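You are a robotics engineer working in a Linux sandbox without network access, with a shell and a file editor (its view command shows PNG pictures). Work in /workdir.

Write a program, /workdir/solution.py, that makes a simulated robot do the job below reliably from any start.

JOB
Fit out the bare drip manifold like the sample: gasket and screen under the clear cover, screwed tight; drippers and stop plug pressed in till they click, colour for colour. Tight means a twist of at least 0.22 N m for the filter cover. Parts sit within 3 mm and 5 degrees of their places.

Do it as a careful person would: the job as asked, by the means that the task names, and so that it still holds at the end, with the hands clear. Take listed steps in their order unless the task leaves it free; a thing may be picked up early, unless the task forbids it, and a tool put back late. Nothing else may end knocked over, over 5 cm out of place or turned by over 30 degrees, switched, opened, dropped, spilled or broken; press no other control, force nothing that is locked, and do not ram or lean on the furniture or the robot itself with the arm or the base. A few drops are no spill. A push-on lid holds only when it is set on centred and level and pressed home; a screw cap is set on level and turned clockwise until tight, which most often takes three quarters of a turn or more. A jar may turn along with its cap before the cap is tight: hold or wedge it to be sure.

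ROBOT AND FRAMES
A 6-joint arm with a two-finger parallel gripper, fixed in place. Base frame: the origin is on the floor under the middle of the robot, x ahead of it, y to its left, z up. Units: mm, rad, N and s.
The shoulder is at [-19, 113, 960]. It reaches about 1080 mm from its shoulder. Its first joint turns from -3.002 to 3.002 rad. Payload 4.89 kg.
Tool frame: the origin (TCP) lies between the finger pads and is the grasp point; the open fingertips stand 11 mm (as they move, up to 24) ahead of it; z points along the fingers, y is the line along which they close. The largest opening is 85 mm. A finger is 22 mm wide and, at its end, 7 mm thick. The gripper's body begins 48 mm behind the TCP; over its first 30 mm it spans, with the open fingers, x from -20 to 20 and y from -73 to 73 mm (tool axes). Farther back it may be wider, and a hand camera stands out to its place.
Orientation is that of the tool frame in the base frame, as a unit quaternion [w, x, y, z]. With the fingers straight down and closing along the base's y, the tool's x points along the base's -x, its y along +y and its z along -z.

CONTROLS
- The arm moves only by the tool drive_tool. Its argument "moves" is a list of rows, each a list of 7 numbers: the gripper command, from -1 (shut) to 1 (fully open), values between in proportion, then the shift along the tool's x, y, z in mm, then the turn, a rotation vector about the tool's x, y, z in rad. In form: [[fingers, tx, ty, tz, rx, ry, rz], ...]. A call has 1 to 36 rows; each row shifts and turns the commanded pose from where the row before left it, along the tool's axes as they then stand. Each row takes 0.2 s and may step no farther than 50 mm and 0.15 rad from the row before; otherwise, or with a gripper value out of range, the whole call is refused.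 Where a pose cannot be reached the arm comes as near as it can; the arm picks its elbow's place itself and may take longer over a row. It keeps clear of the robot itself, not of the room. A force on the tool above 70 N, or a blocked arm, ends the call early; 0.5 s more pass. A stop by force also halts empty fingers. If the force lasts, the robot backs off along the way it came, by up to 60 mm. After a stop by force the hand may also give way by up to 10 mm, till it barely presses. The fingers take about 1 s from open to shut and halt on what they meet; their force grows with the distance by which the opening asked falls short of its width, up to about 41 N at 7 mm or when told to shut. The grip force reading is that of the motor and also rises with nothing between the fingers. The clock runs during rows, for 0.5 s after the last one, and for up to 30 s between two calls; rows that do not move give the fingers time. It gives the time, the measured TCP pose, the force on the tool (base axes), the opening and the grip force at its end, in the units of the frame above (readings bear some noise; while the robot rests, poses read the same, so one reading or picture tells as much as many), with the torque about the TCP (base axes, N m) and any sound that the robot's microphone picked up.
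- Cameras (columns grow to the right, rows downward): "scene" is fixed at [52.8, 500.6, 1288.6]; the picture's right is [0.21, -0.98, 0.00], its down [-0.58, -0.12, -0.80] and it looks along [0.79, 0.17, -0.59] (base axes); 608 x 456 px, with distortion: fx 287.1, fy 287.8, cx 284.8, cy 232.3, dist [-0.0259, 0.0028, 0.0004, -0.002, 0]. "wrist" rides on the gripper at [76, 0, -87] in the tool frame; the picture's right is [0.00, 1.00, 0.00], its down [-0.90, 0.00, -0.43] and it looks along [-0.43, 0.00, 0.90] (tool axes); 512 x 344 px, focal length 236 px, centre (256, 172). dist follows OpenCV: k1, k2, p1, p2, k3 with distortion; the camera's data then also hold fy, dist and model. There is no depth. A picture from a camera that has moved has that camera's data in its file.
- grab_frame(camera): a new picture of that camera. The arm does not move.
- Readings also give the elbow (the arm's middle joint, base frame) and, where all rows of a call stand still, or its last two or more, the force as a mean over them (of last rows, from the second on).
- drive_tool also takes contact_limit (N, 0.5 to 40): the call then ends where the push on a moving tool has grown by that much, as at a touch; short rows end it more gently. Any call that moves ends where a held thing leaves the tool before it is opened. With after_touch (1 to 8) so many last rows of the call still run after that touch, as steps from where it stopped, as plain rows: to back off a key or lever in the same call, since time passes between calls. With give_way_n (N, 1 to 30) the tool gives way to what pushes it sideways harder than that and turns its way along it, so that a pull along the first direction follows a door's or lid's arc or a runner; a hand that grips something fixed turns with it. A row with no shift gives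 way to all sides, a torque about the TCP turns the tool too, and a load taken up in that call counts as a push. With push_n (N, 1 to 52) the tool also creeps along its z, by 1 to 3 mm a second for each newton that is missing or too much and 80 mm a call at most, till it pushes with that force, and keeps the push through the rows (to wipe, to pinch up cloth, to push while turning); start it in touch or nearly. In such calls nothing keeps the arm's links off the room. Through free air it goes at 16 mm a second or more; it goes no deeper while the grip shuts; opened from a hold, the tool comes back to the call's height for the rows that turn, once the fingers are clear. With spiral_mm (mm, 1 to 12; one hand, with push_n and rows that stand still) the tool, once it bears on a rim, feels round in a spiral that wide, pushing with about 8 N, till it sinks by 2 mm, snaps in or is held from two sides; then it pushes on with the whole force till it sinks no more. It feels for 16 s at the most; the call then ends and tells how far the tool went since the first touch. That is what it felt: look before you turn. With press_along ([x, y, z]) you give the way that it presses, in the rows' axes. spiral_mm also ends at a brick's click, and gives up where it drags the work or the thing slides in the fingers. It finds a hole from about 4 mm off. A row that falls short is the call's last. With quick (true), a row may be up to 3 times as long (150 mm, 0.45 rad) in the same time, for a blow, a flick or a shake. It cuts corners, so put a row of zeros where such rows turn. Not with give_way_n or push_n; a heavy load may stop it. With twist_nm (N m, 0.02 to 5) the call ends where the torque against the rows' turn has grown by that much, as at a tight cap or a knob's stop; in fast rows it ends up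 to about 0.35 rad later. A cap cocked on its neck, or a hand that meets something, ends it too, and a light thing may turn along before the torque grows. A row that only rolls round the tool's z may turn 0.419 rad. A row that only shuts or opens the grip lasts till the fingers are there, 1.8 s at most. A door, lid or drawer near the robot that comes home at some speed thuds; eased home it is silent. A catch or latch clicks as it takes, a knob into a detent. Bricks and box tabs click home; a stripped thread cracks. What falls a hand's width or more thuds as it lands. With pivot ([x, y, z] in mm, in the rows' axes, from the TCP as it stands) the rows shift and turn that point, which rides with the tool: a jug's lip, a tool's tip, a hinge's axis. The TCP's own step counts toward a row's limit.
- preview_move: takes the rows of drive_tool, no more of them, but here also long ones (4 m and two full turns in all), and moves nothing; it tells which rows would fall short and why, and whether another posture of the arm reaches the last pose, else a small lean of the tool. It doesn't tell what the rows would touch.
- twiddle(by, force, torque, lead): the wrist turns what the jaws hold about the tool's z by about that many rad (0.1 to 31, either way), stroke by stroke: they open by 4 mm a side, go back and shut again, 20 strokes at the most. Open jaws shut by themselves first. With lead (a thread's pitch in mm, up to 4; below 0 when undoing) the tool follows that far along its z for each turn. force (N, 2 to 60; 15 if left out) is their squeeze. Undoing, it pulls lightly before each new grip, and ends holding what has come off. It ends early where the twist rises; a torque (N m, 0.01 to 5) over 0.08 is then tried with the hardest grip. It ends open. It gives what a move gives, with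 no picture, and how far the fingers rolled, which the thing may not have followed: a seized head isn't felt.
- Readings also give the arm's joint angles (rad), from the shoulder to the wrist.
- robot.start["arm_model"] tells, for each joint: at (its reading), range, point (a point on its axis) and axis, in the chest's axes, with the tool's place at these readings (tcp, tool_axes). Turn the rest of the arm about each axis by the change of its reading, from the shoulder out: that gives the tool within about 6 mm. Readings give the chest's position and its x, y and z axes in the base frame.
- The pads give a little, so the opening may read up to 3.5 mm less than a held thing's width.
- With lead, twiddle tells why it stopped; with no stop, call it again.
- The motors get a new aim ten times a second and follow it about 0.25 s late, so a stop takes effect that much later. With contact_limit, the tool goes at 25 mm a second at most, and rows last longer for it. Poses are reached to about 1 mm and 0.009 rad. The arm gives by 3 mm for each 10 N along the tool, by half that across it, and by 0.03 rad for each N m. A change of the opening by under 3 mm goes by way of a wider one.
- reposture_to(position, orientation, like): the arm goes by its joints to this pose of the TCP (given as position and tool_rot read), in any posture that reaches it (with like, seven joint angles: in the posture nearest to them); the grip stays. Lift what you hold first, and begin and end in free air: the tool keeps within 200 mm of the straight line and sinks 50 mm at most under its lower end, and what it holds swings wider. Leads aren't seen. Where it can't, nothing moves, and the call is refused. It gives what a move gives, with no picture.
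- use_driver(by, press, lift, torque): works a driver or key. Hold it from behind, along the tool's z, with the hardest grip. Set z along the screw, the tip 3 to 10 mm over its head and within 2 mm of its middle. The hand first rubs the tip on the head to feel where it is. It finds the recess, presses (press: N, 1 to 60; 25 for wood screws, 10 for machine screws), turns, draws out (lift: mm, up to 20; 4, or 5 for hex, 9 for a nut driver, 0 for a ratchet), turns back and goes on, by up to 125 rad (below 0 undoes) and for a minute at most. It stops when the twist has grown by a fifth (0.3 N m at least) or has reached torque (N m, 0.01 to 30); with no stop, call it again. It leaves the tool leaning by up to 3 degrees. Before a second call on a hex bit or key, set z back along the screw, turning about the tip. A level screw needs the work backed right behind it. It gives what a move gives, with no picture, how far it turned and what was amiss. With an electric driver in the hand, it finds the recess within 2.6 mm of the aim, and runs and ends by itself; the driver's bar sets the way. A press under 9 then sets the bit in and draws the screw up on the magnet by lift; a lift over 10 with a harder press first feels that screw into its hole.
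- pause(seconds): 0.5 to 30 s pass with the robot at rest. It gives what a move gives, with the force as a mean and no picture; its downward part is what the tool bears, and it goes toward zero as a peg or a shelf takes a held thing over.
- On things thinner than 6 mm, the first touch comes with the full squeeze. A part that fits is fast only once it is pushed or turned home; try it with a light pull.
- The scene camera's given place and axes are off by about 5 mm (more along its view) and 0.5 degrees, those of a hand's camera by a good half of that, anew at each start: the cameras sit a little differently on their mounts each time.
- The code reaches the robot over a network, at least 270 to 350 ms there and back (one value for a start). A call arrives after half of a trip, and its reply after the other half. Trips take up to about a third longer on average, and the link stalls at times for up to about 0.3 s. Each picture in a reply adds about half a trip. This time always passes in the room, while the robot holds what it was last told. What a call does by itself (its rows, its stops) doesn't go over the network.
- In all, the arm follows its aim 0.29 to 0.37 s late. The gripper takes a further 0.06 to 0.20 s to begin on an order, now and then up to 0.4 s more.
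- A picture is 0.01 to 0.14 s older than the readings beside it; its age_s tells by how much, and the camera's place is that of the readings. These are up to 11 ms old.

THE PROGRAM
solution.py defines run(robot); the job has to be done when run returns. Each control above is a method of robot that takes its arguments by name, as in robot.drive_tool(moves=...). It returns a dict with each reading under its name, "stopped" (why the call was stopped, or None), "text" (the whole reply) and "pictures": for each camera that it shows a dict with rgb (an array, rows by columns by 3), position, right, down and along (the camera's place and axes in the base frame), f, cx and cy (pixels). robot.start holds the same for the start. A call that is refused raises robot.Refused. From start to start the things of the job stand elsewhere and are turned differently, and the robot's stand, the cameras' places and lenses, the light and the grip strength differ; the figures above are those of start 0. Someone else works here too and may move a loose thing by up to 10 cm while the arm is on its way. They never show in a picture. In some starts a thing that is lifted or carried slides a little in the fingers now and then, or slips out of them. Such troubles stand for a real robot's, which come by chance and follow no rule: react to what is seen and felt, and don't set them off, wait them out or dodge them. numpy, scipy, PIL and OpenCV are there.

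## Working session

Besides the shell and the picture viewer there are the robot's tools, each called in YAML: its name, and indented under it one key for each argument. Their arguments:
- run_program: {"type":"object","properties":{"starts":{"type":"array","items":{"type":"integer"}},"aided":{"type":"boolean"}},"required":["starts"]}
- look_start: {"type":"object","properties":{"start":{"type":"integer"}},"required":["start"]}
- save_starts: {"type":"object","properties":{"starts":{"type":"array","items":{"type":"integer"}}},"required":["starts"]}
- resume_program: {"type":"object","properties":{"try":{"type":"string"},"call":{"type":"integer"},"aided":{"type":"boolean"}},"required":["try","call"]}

Start 0 reads:
t: 0.0
position: [338.2, 358.3, 1042.5]
tool_rot: [0.0, 0.001, 1.0, 0.0]
force: [-0.3, 0.0, 0.8]
moment: [-0.01, 0.02, 0.01]
gripper_width: 85.2
grip_force: 0.0
joint angles: [0.611, -0.108, 0.0, 1.932, 1.822, 1.571, 0.613]
elbow: [16.4, -21.5, 1382.2]
chest position: [-0.0, 0.1, 960.1]
chest axes: [[1.0, 0.0, 0.0], [0.0, 1.0, 0.0], [0.0, 0.0, 1.0]]
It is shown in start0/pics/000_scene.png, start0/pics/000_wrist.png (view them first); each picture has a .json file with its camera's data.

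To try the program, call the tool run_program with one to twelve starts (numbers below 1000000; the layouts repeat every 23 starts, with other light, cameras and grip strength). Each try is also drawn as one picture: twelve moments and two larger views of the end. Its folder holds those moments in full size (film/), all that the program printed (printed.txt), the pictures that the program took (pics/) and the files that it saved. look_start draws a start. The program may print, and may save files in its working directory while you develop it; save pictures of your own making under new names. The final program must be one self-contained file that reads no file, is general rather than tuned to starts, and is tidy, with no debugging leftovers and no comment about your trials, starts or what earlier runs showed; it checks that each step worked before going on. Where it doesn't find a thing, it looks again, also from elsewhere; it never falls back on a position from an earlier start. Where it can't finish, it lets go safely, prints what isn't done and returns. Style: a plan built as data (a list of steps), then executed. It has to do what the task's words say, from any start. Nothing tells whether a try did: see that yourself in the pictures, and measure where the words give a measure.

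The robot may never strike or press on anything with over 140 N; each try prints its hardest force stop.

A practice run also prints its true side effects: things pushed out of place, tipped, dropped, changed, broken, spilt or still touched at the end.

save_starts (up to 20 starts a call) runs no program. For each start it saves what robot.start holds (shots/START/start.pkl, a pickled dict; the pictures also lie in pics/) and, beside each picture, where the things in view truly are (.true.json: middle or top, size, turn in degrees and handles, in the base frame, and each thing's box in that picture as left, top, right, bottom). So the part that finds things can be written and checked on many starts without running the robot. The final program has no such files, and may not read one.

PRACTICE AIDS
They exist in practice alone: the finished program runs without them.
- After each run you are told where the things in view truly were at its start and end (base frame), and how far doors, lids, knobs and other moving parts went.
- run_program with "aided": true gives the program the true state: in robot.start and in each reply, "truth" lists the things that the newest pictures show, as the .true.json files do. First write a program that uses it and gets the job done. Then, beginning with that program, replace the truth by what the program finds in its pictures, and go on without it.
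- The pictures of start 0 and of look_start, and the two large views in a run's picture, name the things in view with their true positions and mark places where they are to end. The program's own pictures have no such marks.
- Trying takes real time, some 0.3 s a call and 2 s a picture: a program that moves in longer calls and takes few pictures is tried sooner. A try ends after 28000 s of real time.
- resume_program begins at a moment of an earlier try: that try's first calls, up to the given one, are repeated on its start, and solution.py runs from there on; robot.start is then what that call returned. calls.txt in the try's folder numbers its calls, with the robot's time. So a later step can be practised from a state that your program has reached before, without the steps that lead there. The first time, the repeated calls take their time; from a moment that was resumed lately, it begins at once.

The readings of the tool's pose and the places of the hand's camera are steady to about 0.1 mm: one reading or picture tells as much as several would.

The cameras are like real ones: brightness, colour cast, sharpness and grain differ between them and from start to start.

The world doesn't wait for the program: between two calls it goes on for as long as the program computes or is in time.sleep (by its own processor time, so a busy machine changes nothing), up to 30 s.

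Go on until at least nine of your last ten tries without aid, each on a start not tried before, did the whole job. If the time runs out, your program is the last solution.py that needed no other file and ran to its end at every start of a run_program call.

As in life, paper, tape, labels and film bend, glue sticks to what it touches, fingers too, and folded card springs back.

```bash
cd /workdir; ls -laR . | head -50; cat start0/pics/*.json; nproc; free -g; python3 -c "import cv2, scipy, numpy; print(cv2.__version__, scipy.__version__, numpy.__version__)"
```

```text
.:
total 16
drwxr-xr-x  4 agent agent 4096 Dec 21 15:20 .
drwxr-xr-x 22 root  root  4096 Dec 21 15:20 ..
drwxr-xr-x  2 agent agent 4096 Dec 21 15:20 pics
drwxr-xr-x  3 agent agent 4096 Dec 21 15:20 start0

./pics:
total 8
drwxr-xr-x 2 agent agent 4096 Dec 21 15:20 .
drwxr-xr-x 4 agent agent 4096 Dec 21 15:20 ..

./start0:
total 12
drwxr-xr-x 3 agent agent 4096 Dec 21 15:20 .
drwxr-xr-x 4 agent agent 4096 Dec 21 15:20 ..
drwxr-xr-x 2 agent agent 4096 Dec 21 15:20 pics

./start0/pics:
total 636
drwxr-xr-x 2 agent agent   4096 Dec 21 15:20 .
drwxr-xr-x 3 agent agent   4096 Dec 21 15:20 ..
-rw-r--r-- 1 agent agent    272 Jan  1  1970 000_scene.json
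-rw-r--r-- 1 agent agent 390923 Jan  1  1970 000_scene.png
-rw-r--r-- 1 agent agent    188 Jan  1  1970 000_wrist.json
-rw-r--r-- 1 agent agent 241194 Jan  1  1970 000_wrist.png
{"position": [52.8, 500.6, 1288.6], "right": [0.2084, -0.978, 0.0], "down": [-0.5806, -0.1237, -0.8047], "along": [0.7871, 0.1677, -0.5936], "f": 287.1, "cx": 284.8, "cy": 232.3, "fy": 287.8, "dist": [-0.0259, 0.0028, 0.0004, -0.002, 0], "model": "radial", "age_s": 0.059}{"position": [261.5, 357.6, 1129.3], "right": [-0.0, 1.0, 0.0002], "down": [0.9023, -0.0, 0.4311], "along": [0.4311, 0.0002, -0.9023], "f": 236.4, "cx": 256.0, "cy": 172.0, "age_s": 0.021}2
               total        used        free      shared  buff/cache   available
Mem:               3           0           3           0           0           3
Swap:              0           0           0
4.12.0 1.16.1 2.3.5
```

View /workdir/start0/pics/000_scene.png

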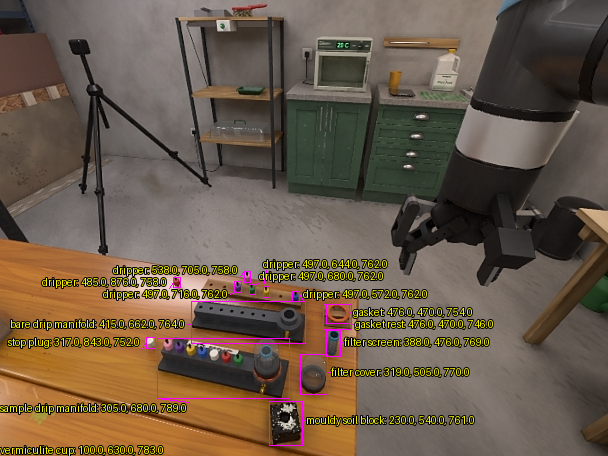

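View /workdir/start0/pics/000_wrist.png

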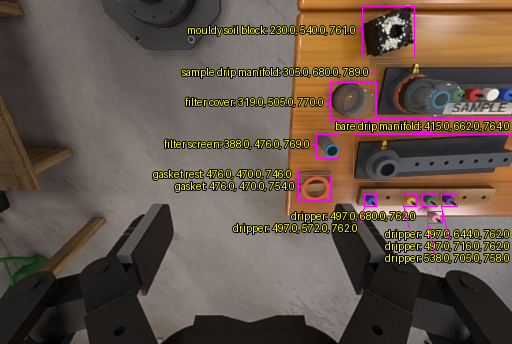

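save_starts:
  starts: [0,1,2,3,4,5,6,7,8,9,10,11,12,13,14,15,16,17,18,19]

```text
shots/0: start.pkl, pics/000_scene.true.json, pics/000_wrist.true.json
shots/1: start.pkl, pics/000_scene.true.json, pics/000_wrist.true.json
shots/2: start.pkl, pics/000_scene.true.json, pics/000_wrist.true.json
shots/3: start.pkl, pics/000_scene.true.json, pics/000_wrist.true.json
shots/4: start.pkl, pics/000_scene.true.json, pics/000_wrist.true.json
shots/5: start.pkl, pics/000_scene.true.json, pics/000_wrist.true.json
shots/6: start.pkl, pics/000_scene.true.json, pics/000_wrist.true.json
shots/7: start.pkl, pics/000_scene.true.json, pics/000_wrist.true.json
shots/8: start.pkl, pics/000_scene.true.json, pics/000_wrist.true.json
shots/9: start.pkl, pics/000_scene.true.json, pics/000_wrist.true.json
shots/10: start.pkl, pics/000_scene.true.json, pics/000_wrist.true.json
shots/11: start.pkl, pics/000_scene.true.json, pics/000_wrist.true.json
shots/12: start.pkl, pics/000_scene.true.json, pics/000_wrist.true.json
shots/13: start.pkl, pics/000_scene.true.json, pics/000_wrist.true.json
shots/14: start.pkl, pics/000_scene.true.json, pics/000_wrist.true.json
shots/15: start.pkl, pics/000_scene.true.json, pics/000_wrist.true.json
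shots/16: start.pkl, pics/000_scene.true.json, pics/000_wrist.true.json
shots/17: start.pkl, pics/000_scene.true.json, pics/000_wrist.true.json
shots/18: start.pkl, pics/000_scene.true.json, pics/000_wrist.true.json
shots/19: start.pkl, pics/000_scene.true.json, pics/000_wrist.true.json
```

save_starts:
  starts: [20,21,22]

```text
shots/20: start.pkl, pics/000_scene.true.json, pics/000_wrist.true.json
shots/21: start.pkl, pics/000_scene.true.json, pics/000_wrist.true.json
shots/22: start.pkl, pics/000_scene.true.json, pics/000_wrist.true.json
```

```bash
cd /workdir; ls shots/0 shots/0/pics; cat shots/0/pics/000_scene.true.json; echo; python3 -c "
import pickle
s=pickle.load(open('shots/0/start.pkl','rb'))
for k,v in s.items():
    if k=='pictures':
        for c,p in v.items(): print(c,{a:(b if a!='rgb' else b.shape) for a,b in p.items()})
    else: print(k,v)
"
```

```text
shots/0:
pics
start.pkl

shots/0/pics:
000_scene.json
000_scene.png
000_scene.true.json
000_wrist.json
000_wrist.png
000_wrist.true.json
{"time_s": 0.0, "things": [{"name": "bare drip manifold", "centre": [415.0, 662.0, 764.0], "size": [248.0, 76.0, 49.0], "yaw": 93.0, "tilt": 0, "foot_top_z": [740.0, 789.0], "box": [191, 301, 305, 343]}, {"name": "gasket", "centre": [476.0, 470.0, 754.0], "size": [51.0, 51.0, 4.0], "yaw": 5.0, "tilt": 0, "foot_top_z": [752.0, 756.0], "box": [326, 304, 349, 323]}, {"name": "filter screen", "centre": [388.0, 476.0, 769.0], "size": [21.0, 21.0, 58.0], "yaw": -101.0, "tilt": 0, "foot_top_z": [740.0, 798.0], "box": [326, 330, 340, 356]}, {"name": "filter cover", "centre": [319.0, 505.0, 770.0], "size": [49.0, 49.0, 60.0], "yaw": -18.0, "tilt": 0, "foot_top_z": [740.0, 800.0], "box": [300, 354, 327, 394]}, {"name": "dripper", "centre": [497.0, 680.0, 762.0], "size":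 [16.0, 16.0, 36.0], "yaw": 0.0, "tilt": 0, "foot_top_z": [744.0, 780.0], "box": [249, 284, 255, 294]}, {"name": "dripper", "centre": [485.0, 876.0, 758.0], "size": [16.0, 16.0, 36.0], "yaw": 33.0, "tilt": 0, "foot_top_z": [740.0, 776.0], "box": [173, 277, 180, 287]}, {"name": "stop plug", "centre": [317.0, 843.0, 752.0], "size": [16.0, 16.0, 24.0], "yaw": -55.0, "tilt": 0, "foot_top_z": [740.0, 764.0], "box": [146, 337, 155, 348]}, {"name": "dripper", "centre": [497.0, 572.0, 762.0], "size": [16.0, 16.0, 36.0], "yaw": 0.0, "tilt": 0, "foot_top_z": [744.0, 780.0], "box": [292, 291, 299, 301]}, {"name": "dripper", "centre": [497.0, 644.0, 762.0], "size": [16.0, 16.0, 36.0], "yaw": 0.0, "tilt": 0, "foot_top_z": [744.0, 780.0], "box": [263, 286, 269, 297]}, {"name": "dripper", "centre": [497.0, 716.0, 762.0], "size": [16.0, 16.0, 36.0], "yaw": 0.0, "tilt": 0, "foot_top_z": [744.0, 780.0], "box": [234, 281, 241, 292]}, {"name": "dripper", "centre": [538.0, 705.0, 758.0], "size": [16.0, 16.0, 36.0], "yaw": -70.0, "tilt": 0, "foot_top_z": [740.0, 776.0], "box": [244, 271, 250, 282]}, {"name": "gasket rest", "centre": [476.0, 470.0, 746.0], "size": [60.0, 60.0, 12.0], "yaw": 95.0, "tilt": 0, "foot_top_z": [740.0, 752.0], "box": [323, 304, 351, 329]}, {"name": "mouldy soil block", "centre": [230.0, 540.0, 761.0], "size": [45.0, 45.0, 43.0], "yaw": 20.0, "tilt": 0, "foot_top_z": [740.0, 783.0], "box": [269, 401, 302, 445]}, {"name": "sample drip manifold", "centre": [305.0, 680.0, 789.0], "size": [248.0, 76.0, 98.0], "yaw": 90.0, "tilt": 0, "foot_top_z": [740.0, 838.0], "box": [157, 338, 289, 398]}, {"name": "vermiculite cup", "centre": [100.0, 630.0, 783.0], "size": [76.0, 74.0, 85.0], "yaw": 0.0, "tilt": 0, "foot_top_z": [740.0, 825.0], "box": [165, 462, 221, 485]}]}
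stopped None
text t: 0.0
position: [338.2, 358.3, 1042.5]
tool_rot: [0.0, 0.001, 1.0, 0.0]
force: [-0.3, 0.0, 0.8]
moment: [-0.01, 0.02, 0.01]
gripper_width: 85.2
grip_force: 0.0
joint angles: [0.611, -0.108, 0.0, 1.932, 1.822, 1.571, 0.613]
elbow: [16.4, -21.5, 1382.2]
chest position: [-0.0, 0.1, 960.1]
chest axes: [[1.0, 0.0, 0.0], [0.0, 1.0, 0.0], [0.0, 0.0, 1.0]]
t 0.0
position [338.2, 358.3, 1042.5]
tool_rot [0.0, 0.001, 1.0, 0.0]
force [-0.3, 0.0, 0.8]
moment [-0.01, 0.02, 0.01]
gripper_width 85.2
grip_force 0.0
joint angles [0.611, -0.108, 0.0, 1.932, 1.822, 1.571, 0.613]
elbow [16.4, -21.5, 1382.2]
chest position [-0.0, 0.1, 960.1]
chest axes [[1.0, 0.0, 0.0], [0.0, 1.0, 0.0], [0.0, 0.0, 1.0]]
scene {'position': array([  52.8,  500.6, 1288.6]), 'right': array([ 0.2084, -0.978 ,  0.    ]), 'down': array([-0.5806, -0.1237, -0.8047]), 'along': array([ 0.7871,  0.1677, -0.5936]), 'f': 287.1, 'cx': 284.8, 'cy': 232.3, 'fy': 287.8, 'dist': array([-0.0259,  0.0028,  0.0004, -0.002 ,  0.    ]), 'model': 'radial', 'age_s': 0.059, 'rgb': (456, 608, 3)}
wrist {'position': array([ 261.5,  357.6, 1129.3]), 'right': array([-0.e+00,  1.e+00,  2.e-04]), 'down': array([ 0.9023, -0.    ,  0.4311]), 'along': array([ 4.311e-01,  2.000e-04, -9.023e-01]), 'f': 236.4, 'cx': 256.0, 'cy': 172.0, 'age_s': 0.021, 'rgb': (344, 512, 3)}
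arm_model {'at': [0.61104, -0.10838, 0.0, 1.93173, 1.82282, 1.57097, 0.61209], 'range': [[-2.96706, 2.96706], [-1.65806, 1.95477], [0.0, 0.0], [0.03491, 2.86234], [-1.15192, 4.76475], [-2.96706, 2.96706], [-3.05433, 3.05433]], 'point': [[60.0, 0.0, 0.0], [-19.2, 113.0, 0.0], [-19.2, 113.0, 0.0], [18.3, -20.6, 422.5], [329.2, 197.1, 324.6], [256.4, 301.1, 324.6], [338.2, 358.5, 224.5]], 'axis': [[0.0, 0.0, 1.0], [-0.5737, 0.8191, 0.0], [0.0, 0.0, 0.0], [-0.5737, 0.8191, 0.0], [0.5737, -0.8191, 0.0], [-0.8191, -0.5737, 0.0005], [-0.0003, -0.0004, -1.0]], 'slides': [False, False, False, False, False, False, False], 'tcp': [338.2, 358.4, 82.5], 'tool_axes': [[-1.0, 0.0011, 0.0003], [0.0011, 1.0, -0.0004], [-0.0003, -0.0004, -1.0]]}
```

```bash
cd /workdir; python3 -c "
import pickle,json,numpy as np,cv2
for i in range(23):
    s=pickle.load(open(f'shots/{i}/start.pkl','rb'))
    T={}
    a=json.load(open(f'shots/{i}/pics/000_scene.true.json'))['things']
    b=json.load(open(f'shots/{i}/pics/000_wrist.true.json'))['things']
    seen=set()
    print('---',i,s['position'],s['tool_rot'],s['chest position'],s['pictures']['scene']['position'],s['pictures']['scene']['along'],s['pictures']['scene']['rgb'].shape,s['pictures']['wrist']['rgb'].shape,s['pictures']['wrist']['f'])
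    for t in sorted(a+b,key=lambda t:t['name']):
        k=(t['name'],tuple(t['centre']))
        if k in seen: continue
        seen.add(k)
        print('   ',t['name'],[int(x) for x in t['centre']],[int(x) for x in t['size']],int(t['yaw']),t['tilt'])
" > all.txt; head -150 all.txt
```

```text
--- 0 [338.2, 358.3, 1042.5] [0.0, 0.001, 1.0, 0.0] [-0.0, 0.1, 960.1] [  52.8  500.6 1288.6] [ 0.7871  0.1677 -0.5936] (456, 608, 3) (344, 512, 3) 236.4
    bare drip manifold [415, 662, 764] [248, 76, 49] 93 0
    dripper [497, 680, 762] [16, 16, 36] 0 0
    dripper [485, 876, 758] [16, 16, 36] 33 0
    dripper [497, 572, 762] [16, 16, 36] 0 0
    dripper [497, 644, 762] [16, 16, 36] 0 0
    dripper [497, 716, 762] [16, 16, 36] 0 0
    dripper [538, 705, 758] [16, 16, 36] -70 0
    filter cover [319, 505, 770] [49, 49, 60] -18 0
    filter screen [388, 476, 769] [21, 21, 58] -101 0
    gasket [476, 470, 754] [51, 51, 4] 5 0
    gasket rest [476, 470, 746] [60, 60, 12] 95 0
    mouldy soil block [230, 540, 761] [45, 45, 43] 20 0
    sample drip manifold [305, 680, 789] [248, 76, 98] 90 0
    stop plug [317, 843, 752] [16, 16, 24] -55 0
    vermiculite cup [100, 630, 783] [76, 74, 85] 0 0
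--- 1 [496.8, 302.6, 1082.5] [0.0, 0.0, 1.0, 0.0] [-0.1, -0.0, 959.9] [  52.   650.1 1447.6] [ 0.5534  0.0156 -0.8327] (456, 608, 3) (344, 512, 3) 236.4
    bare drip manifold [293, 770, 764] [248, 76, 49] 48 0
    dripper [337, 695, 762] [16, 16, 36] -45 0
    dripper [453, 910, 758] [16, 16, 36] 147 0
    dripper [357, 655, 758] [16, 16, 36] -86 0
    dripper [312, 670, 762] [16, 16, 36] -45 0
    dripper [363, 721, 762] [16, 16, 36] -45 0
    dripper [255, 557, 758] [16, 16, 36] -73 0
    filter cover [63, 660, 770] [49, 49, 60] -101 0
    filter screen [114, 615, 769] [21, 21, 58] 12 0
    gasket [183, 568, 754] [51, 51, 4] -47 0
    stop plug [388, 746, 756] [16, 16, 24] -45 0
--- 2 [209.5, 533.2, 1085.1] [0.0, 0.0, 1.0, 0.0] [-0.1, -0.0, 959.9] [ 399.2  649.8 1448.1] [-0.2234 -0.0541 -0.9732] (456, 608, 3) (344, 512, 3) 236.4
    bare drip manifold [140, 825, 764] [248, 76, 49] 46 0
    dripper [209, 721, 758] [16, 16, 36] 134 0
    dripper [302, 982, 758] [16, 16, 36] -99 0
    dripper [-55, 799, 758] [16, 16, 36] -25 0
    dripper [308, 924, 758] [16, 16, 36] -94 0
    dripper [256, 767, 758] [16, 16, 36] 116 0
    dripper [120, 634, 758] [16, 16, 36] -42 0
    dripper holder [196, 766, 747] [248, 36, 14] 45 0
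    filter cover [-25, 759, 770] [49, 49, 60] -45 0
    filter screen [12, 725, 769] [21, 21, 58] 167 0
    gasket [45, 652, 754] [51, 51, 4] -41 0
    gasket rest [45, 652, 746] [60, 60, 12] 49 0
    stop plug [247, 817, 756] [16, 16, 24] -45 0
--- 3 [108.6, 616.6, 1016.5] [0.0, 0.0, 1.0, 0.0] [-0.1, -0.1, 959.9] [ 218.8 -497.3 1288.6] [-0.3195  0.7607 -0.565 ] (456, 608, 3) (344, 512, 3) 236.4
    bare drip manifold [319, 797, 764] [248, 76, 49] 48 0
    dripper [373, 727, 762] [16, 16, 36] -47 0
    dripper [520, 851, 758] [16, 16, 36] -30 0
    dripper [293, 653, 762] [16, 16, 36] -47 0
    dripper [392, 946, 758] [16, 16, 36] -113 0
    dripper [197, 697, 758] [16, 16, 36] 84 0
    dripper [320, 678, 762] [16, 16, 36] -47 0
    dripper holder [373, 727, 747] [248, 36, 14] 43 0
    filter cover [110, 702, 770] [49, 49, 60] -178 0
    filter screen [47, 771, 769] [21, 21, 58] -83 0
    gasket [229, 604, 754] [51, 51, 4] -56 0
    gasket rest [229, 604, 746] [60, 60, 12] 34 0
    mouldy soil block [85, 820, 761] [45, 45, 43] -25 0
    plastic plant pot [-49, 884, 785] [100, 100, 90] -45 0
    sample drip manifold [237, 866, 789] [248, 76, 98] 45 0
    stop plug [425, 776, 756] [16, 16, 24] -47 0
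--- 4 [518.3, 286.0, 1042.5] [0.0, 0.0, 1.0, 0.0] [-0.0, 0.1, 959.9] [ 401.   500.2 1448.2] [ 0.2836  0.0643 -0.9568] (456, 608, 3) (344, 512, 3) 236.4
    bare drip manifold [609, 570, 764] [248, 76, 49] -48 0
    dripper [767, 454, 758] [16, 16, 36] 76 0
    dripper [734, 387, 758] [16, 16, 36] 133 0
    dripper [477, 588, 762] [16, 16, 36] -135 0
    dripper [486, 518, 758] [16, 16, 36] 114 0
    dripper [669, 394, 758] [16, 16, 36] -156 0
    dripper [424, 601, 758] [16, 16, 36] -7 0
    dripper holder [554, 511, 747] [248, 36, 14] -45 0
    filter cover [547, 789, 770] [49, 49, 60] -20 0
    filter screen [492, 746, 769] [21, 21, 58] -164 0
    gasket [452, 687, 754] [51, 51, 4] -142 0
    stop plug [605, 460, 756] [16, 16, 24] -135 0
--- 5 [409.3, 483.7, 1026.7] [0.0, -0.001, 1.0, 0.0] [-0.2, -0.1, 960.2] [ 220.7  650.  1447.1] [ 0.2163 -0.0011 -0.9763] (456, 608, 3) (344, 512, 3) 236.4
    bare drip manifold [210, 828, 764] [248, 76, 49] 41 0
    dripper [266, 766, 762] [16, 16, 36] -45 0
    dripper [390, 871, 758] [16, 16, 36] -155 0
    dripper [82, 734, 758] [16, 16, 36] -65 0
    dripper [241, 740, 762] [16, 16, 36] -45 0
    dripper [202, 644, 758] [16, 16, 36] 151 0
    dripper [215, 715, 762] [16, 16, 36] -45 0
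    dripper holder [266, 766, 747] [248, 36, 14] 45 0
    filter cover [-6, 746, 770] [49, 49, 60] -63 0
    filter screen [142, 586, 769] [21, 21, 58] -2 0
    gasket [113, 644, 754] [51, 51, 4] -48 0
    gasket rest [113, 644, 746] [60, 60, 12] 42 0
    stop plug [323, 932, 752] [16, 16, 24] 179 0
--- 6 [544.1, 133.2, 998.6] [0.0, 0.0, 1.0, 0.0] [0.1, -0.0, 960.0] [  51.8  649.3 1448.6] [ 0.5102 -0.1948 -0.8377] (456, 608, 3) (344, 512, 3) 236.4
    bare drip manifold [432, 530, 764] [248, 76, 49] 0 0
    dripper [277, 601, 758] [16, 16, 36] -172 0
    dripper [601, 441, 758] [16, 16, 36] 53 0
    dripper [322, 453, 762] [16, 16, 36] -90 0
    dripper [607, 558, 758] [16, 16, 36] 119 0
    dripper [351, 411, 758] [16, 16, 36] -3 0
    dripper [274, 555, 758] [16, 16, 36] -167 0
    dripper holder [430, 453, 747] [248, 36, 14] 0 0
    filter cover [219, 620, 770] [49, 49, 60] 60 0
    filter screen [206, 760, 769] [21, 21, 58] -136 0
    gasket [241, 453, 754] [51, 51, 4] -91 0
    stop plug [502, 453, 756] [16, 16, 24] -90 0
--- 7 [486.8, -6.6, 1009.1] [0.0, 0.0, 1.0, 0.0] [0.1, -0.2, 960.1] [ 220.4  648.1 1448.6] [ 0.0895 -0.5547 -0.8272] (456, 608, 3) (344, 512, 3) 236.4
    bare drip manifold [535, 537, 764] [248, 76, 49] -2 0
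    dripper [760, 460, 758] [16, 16, 36] 69 0
    dripper [638, 453, 762] [16, 16, 36] -90 0
    dripper [430, 412, 758] [16, 16, 36] 119 0
    dripper [379, 561, 758] [16, 16, 36] 71 0
    dripper [693, 512, 758] [16, 16, 36] -179 0
    dripper [458, 453, 762] [16, 16, 36] -90 0
    filter cover [336, 632, 770] [49, 49, 60] -107 0
    filter screen [330, 538, 769] [21, 21, 58] 115 0
    gasket [353, 461, 754] [51, 51, 4] -81 0
    stop plug [732, 536, 752] [16, 16, 24] 14 0
--- 8 [72.9, 525.2, 1069.0] [0.0, 0.0, 1.0, 0.0] [-0.2, 0.1, 960.0] [ 219.4  649.7 1448.1] [-0.1734 -0.0952 -0.9802] (456, 608, 3) (344, 512, 3) 236.4
    bare drip manifold [310, 722, 764] [248, 76, 49] 45 0
    dripper [354, 650, 762] [16, 16, 36] -44 0
    dripper [429, 728, 762] [16, 16, 36] -44 0
    dripper [279, 573, 762] [16, 16, 36] -44 0
    dripper [371, 599, 758] [16, 16, 36] -38 0
    dripper [463, 763, 758] [16, 16, 36] -99 0
    dripper [307, 536, 758] [16, 16, 36] -32 0
    dripper holder [354, 650, 747] [248, 36, 14] 46 0
    filter cover [46, 686, 770] [49, 49, 60] 146 0
    filter screen [161, 614, 769] [21, 21, 58] 29 0
    gasket [225, 536, 754] [51, 51, 4] -45 0
    gasket rest [225, 536, 746] [60, 60, 12] 45 0
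    mouldy soil block [85, 750, 761] [45, 45, 43] -25 0
    plastic plant pot [-49, 813, 785] [100, 100, 90] -45 0
    sample drip manifold [237, 795, 789] [248, 76, 98] 45 0
    stop plug [430, 911, 752] [16, 16, 24] 100 0
--- 9 [176.8, 423.2, 1042.6] [0.0, 0.0, 1.0, 0.0] [0.0, -0.1, 960.0] [  51.1 -496.9 1450.1] [ 0.3072  0.8644 -0.3981] (456, 608, 3) (344, 512, 3) 236.4
    bare drip manifold [689, 507, 764] [248, 76, 49] -47 0
    dripper [636, 408, 762] [16, 16, 36] -138 0
    dripper [563, 488, 762] [16, 16, 36] -138 0
    dripper [638, 669, 758] [16, 16, 36] -86 0
    dripper [571, 604, 758] [16, 16, 36] 94 0
    filter cover [617, 743, 770] [49, 49, 60] -138 0
    filter screen [522, 642, 769] [21, 21, 58] 155 0
    gasket [490, 579, 754] [51, 51, 4] -141 0
--- 10 [-143.2, 455.6, 1052.4] [-0.001, -0.001, 1.0, -0.001] [-0.2, 0.1, 959.9] [ 397.5  500.6 1289.1] [-0.7034  0.1561 -0.6935] (456, 608, 3) (344, 512, 3) 236.4
    bare drip manifold [239, 793, 764] [248, 76, 49] 45 0
    dripper [117, 699, 758] [16, 16, 36] -164 0
    dripper [340, 929, 758] [16, 16, 36] -1 0
    dripper [233, 638, 762] [16, 16, 36] -38 0
    dripper [278, 694, 762] [16, 16, 36] -38 0
    dripper [75, 738, 758] [16, 16, 36] 67 0
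    filter cover [80, 646, 770] [49, 49, 60] 114 0
    filter screen [39, 760, 769] [21, 21, 58] 62 0
    gasket [147, 591, 754] [51, 51, 4] -40 0
    gasket rest [147, 591, 746] [60, 60, 12] 50 0
    stop plug [345, 779, 756] [16, 16, 24] -38 0
--- 11 [-202.1, 434.5, 1069.3] [0.0, 0.0, 1.0, 0.0] [-0.2, -0.0, 959.9] [ 397.5  499.7 1448.9] [-0.6881 -0.0747 -0.7218] (456, 608, 3) (344, 512, 3) 236.4
```

```bash
cd /workdir; mkdir -p v; python3 -c "
import pickle,json,numpy as np,cv2
for g in range(4):
    ims=[]
    for i in range(g*6,g*6+6):
        if i>22: ims.append(np.zeros((456,608,3),np.uint8)); continue
        s=pickle.load(open(f'shots/{i}/start.pkl','rb'))
        im=cv2.resize(s['pictures']['scene']['rgb'][:,:,::-1].copy(),(608,456))
        cv2.putText(im,str(i),(5,25),0,1,(0,255,255),2)
        ims.append(im)
    cv2.imwrite(f'v/sc{g}.png',np.vstack([np.hstack(ims[:3]),np.hstack(ims[3:])]))
"
```

```text
(no output)
```

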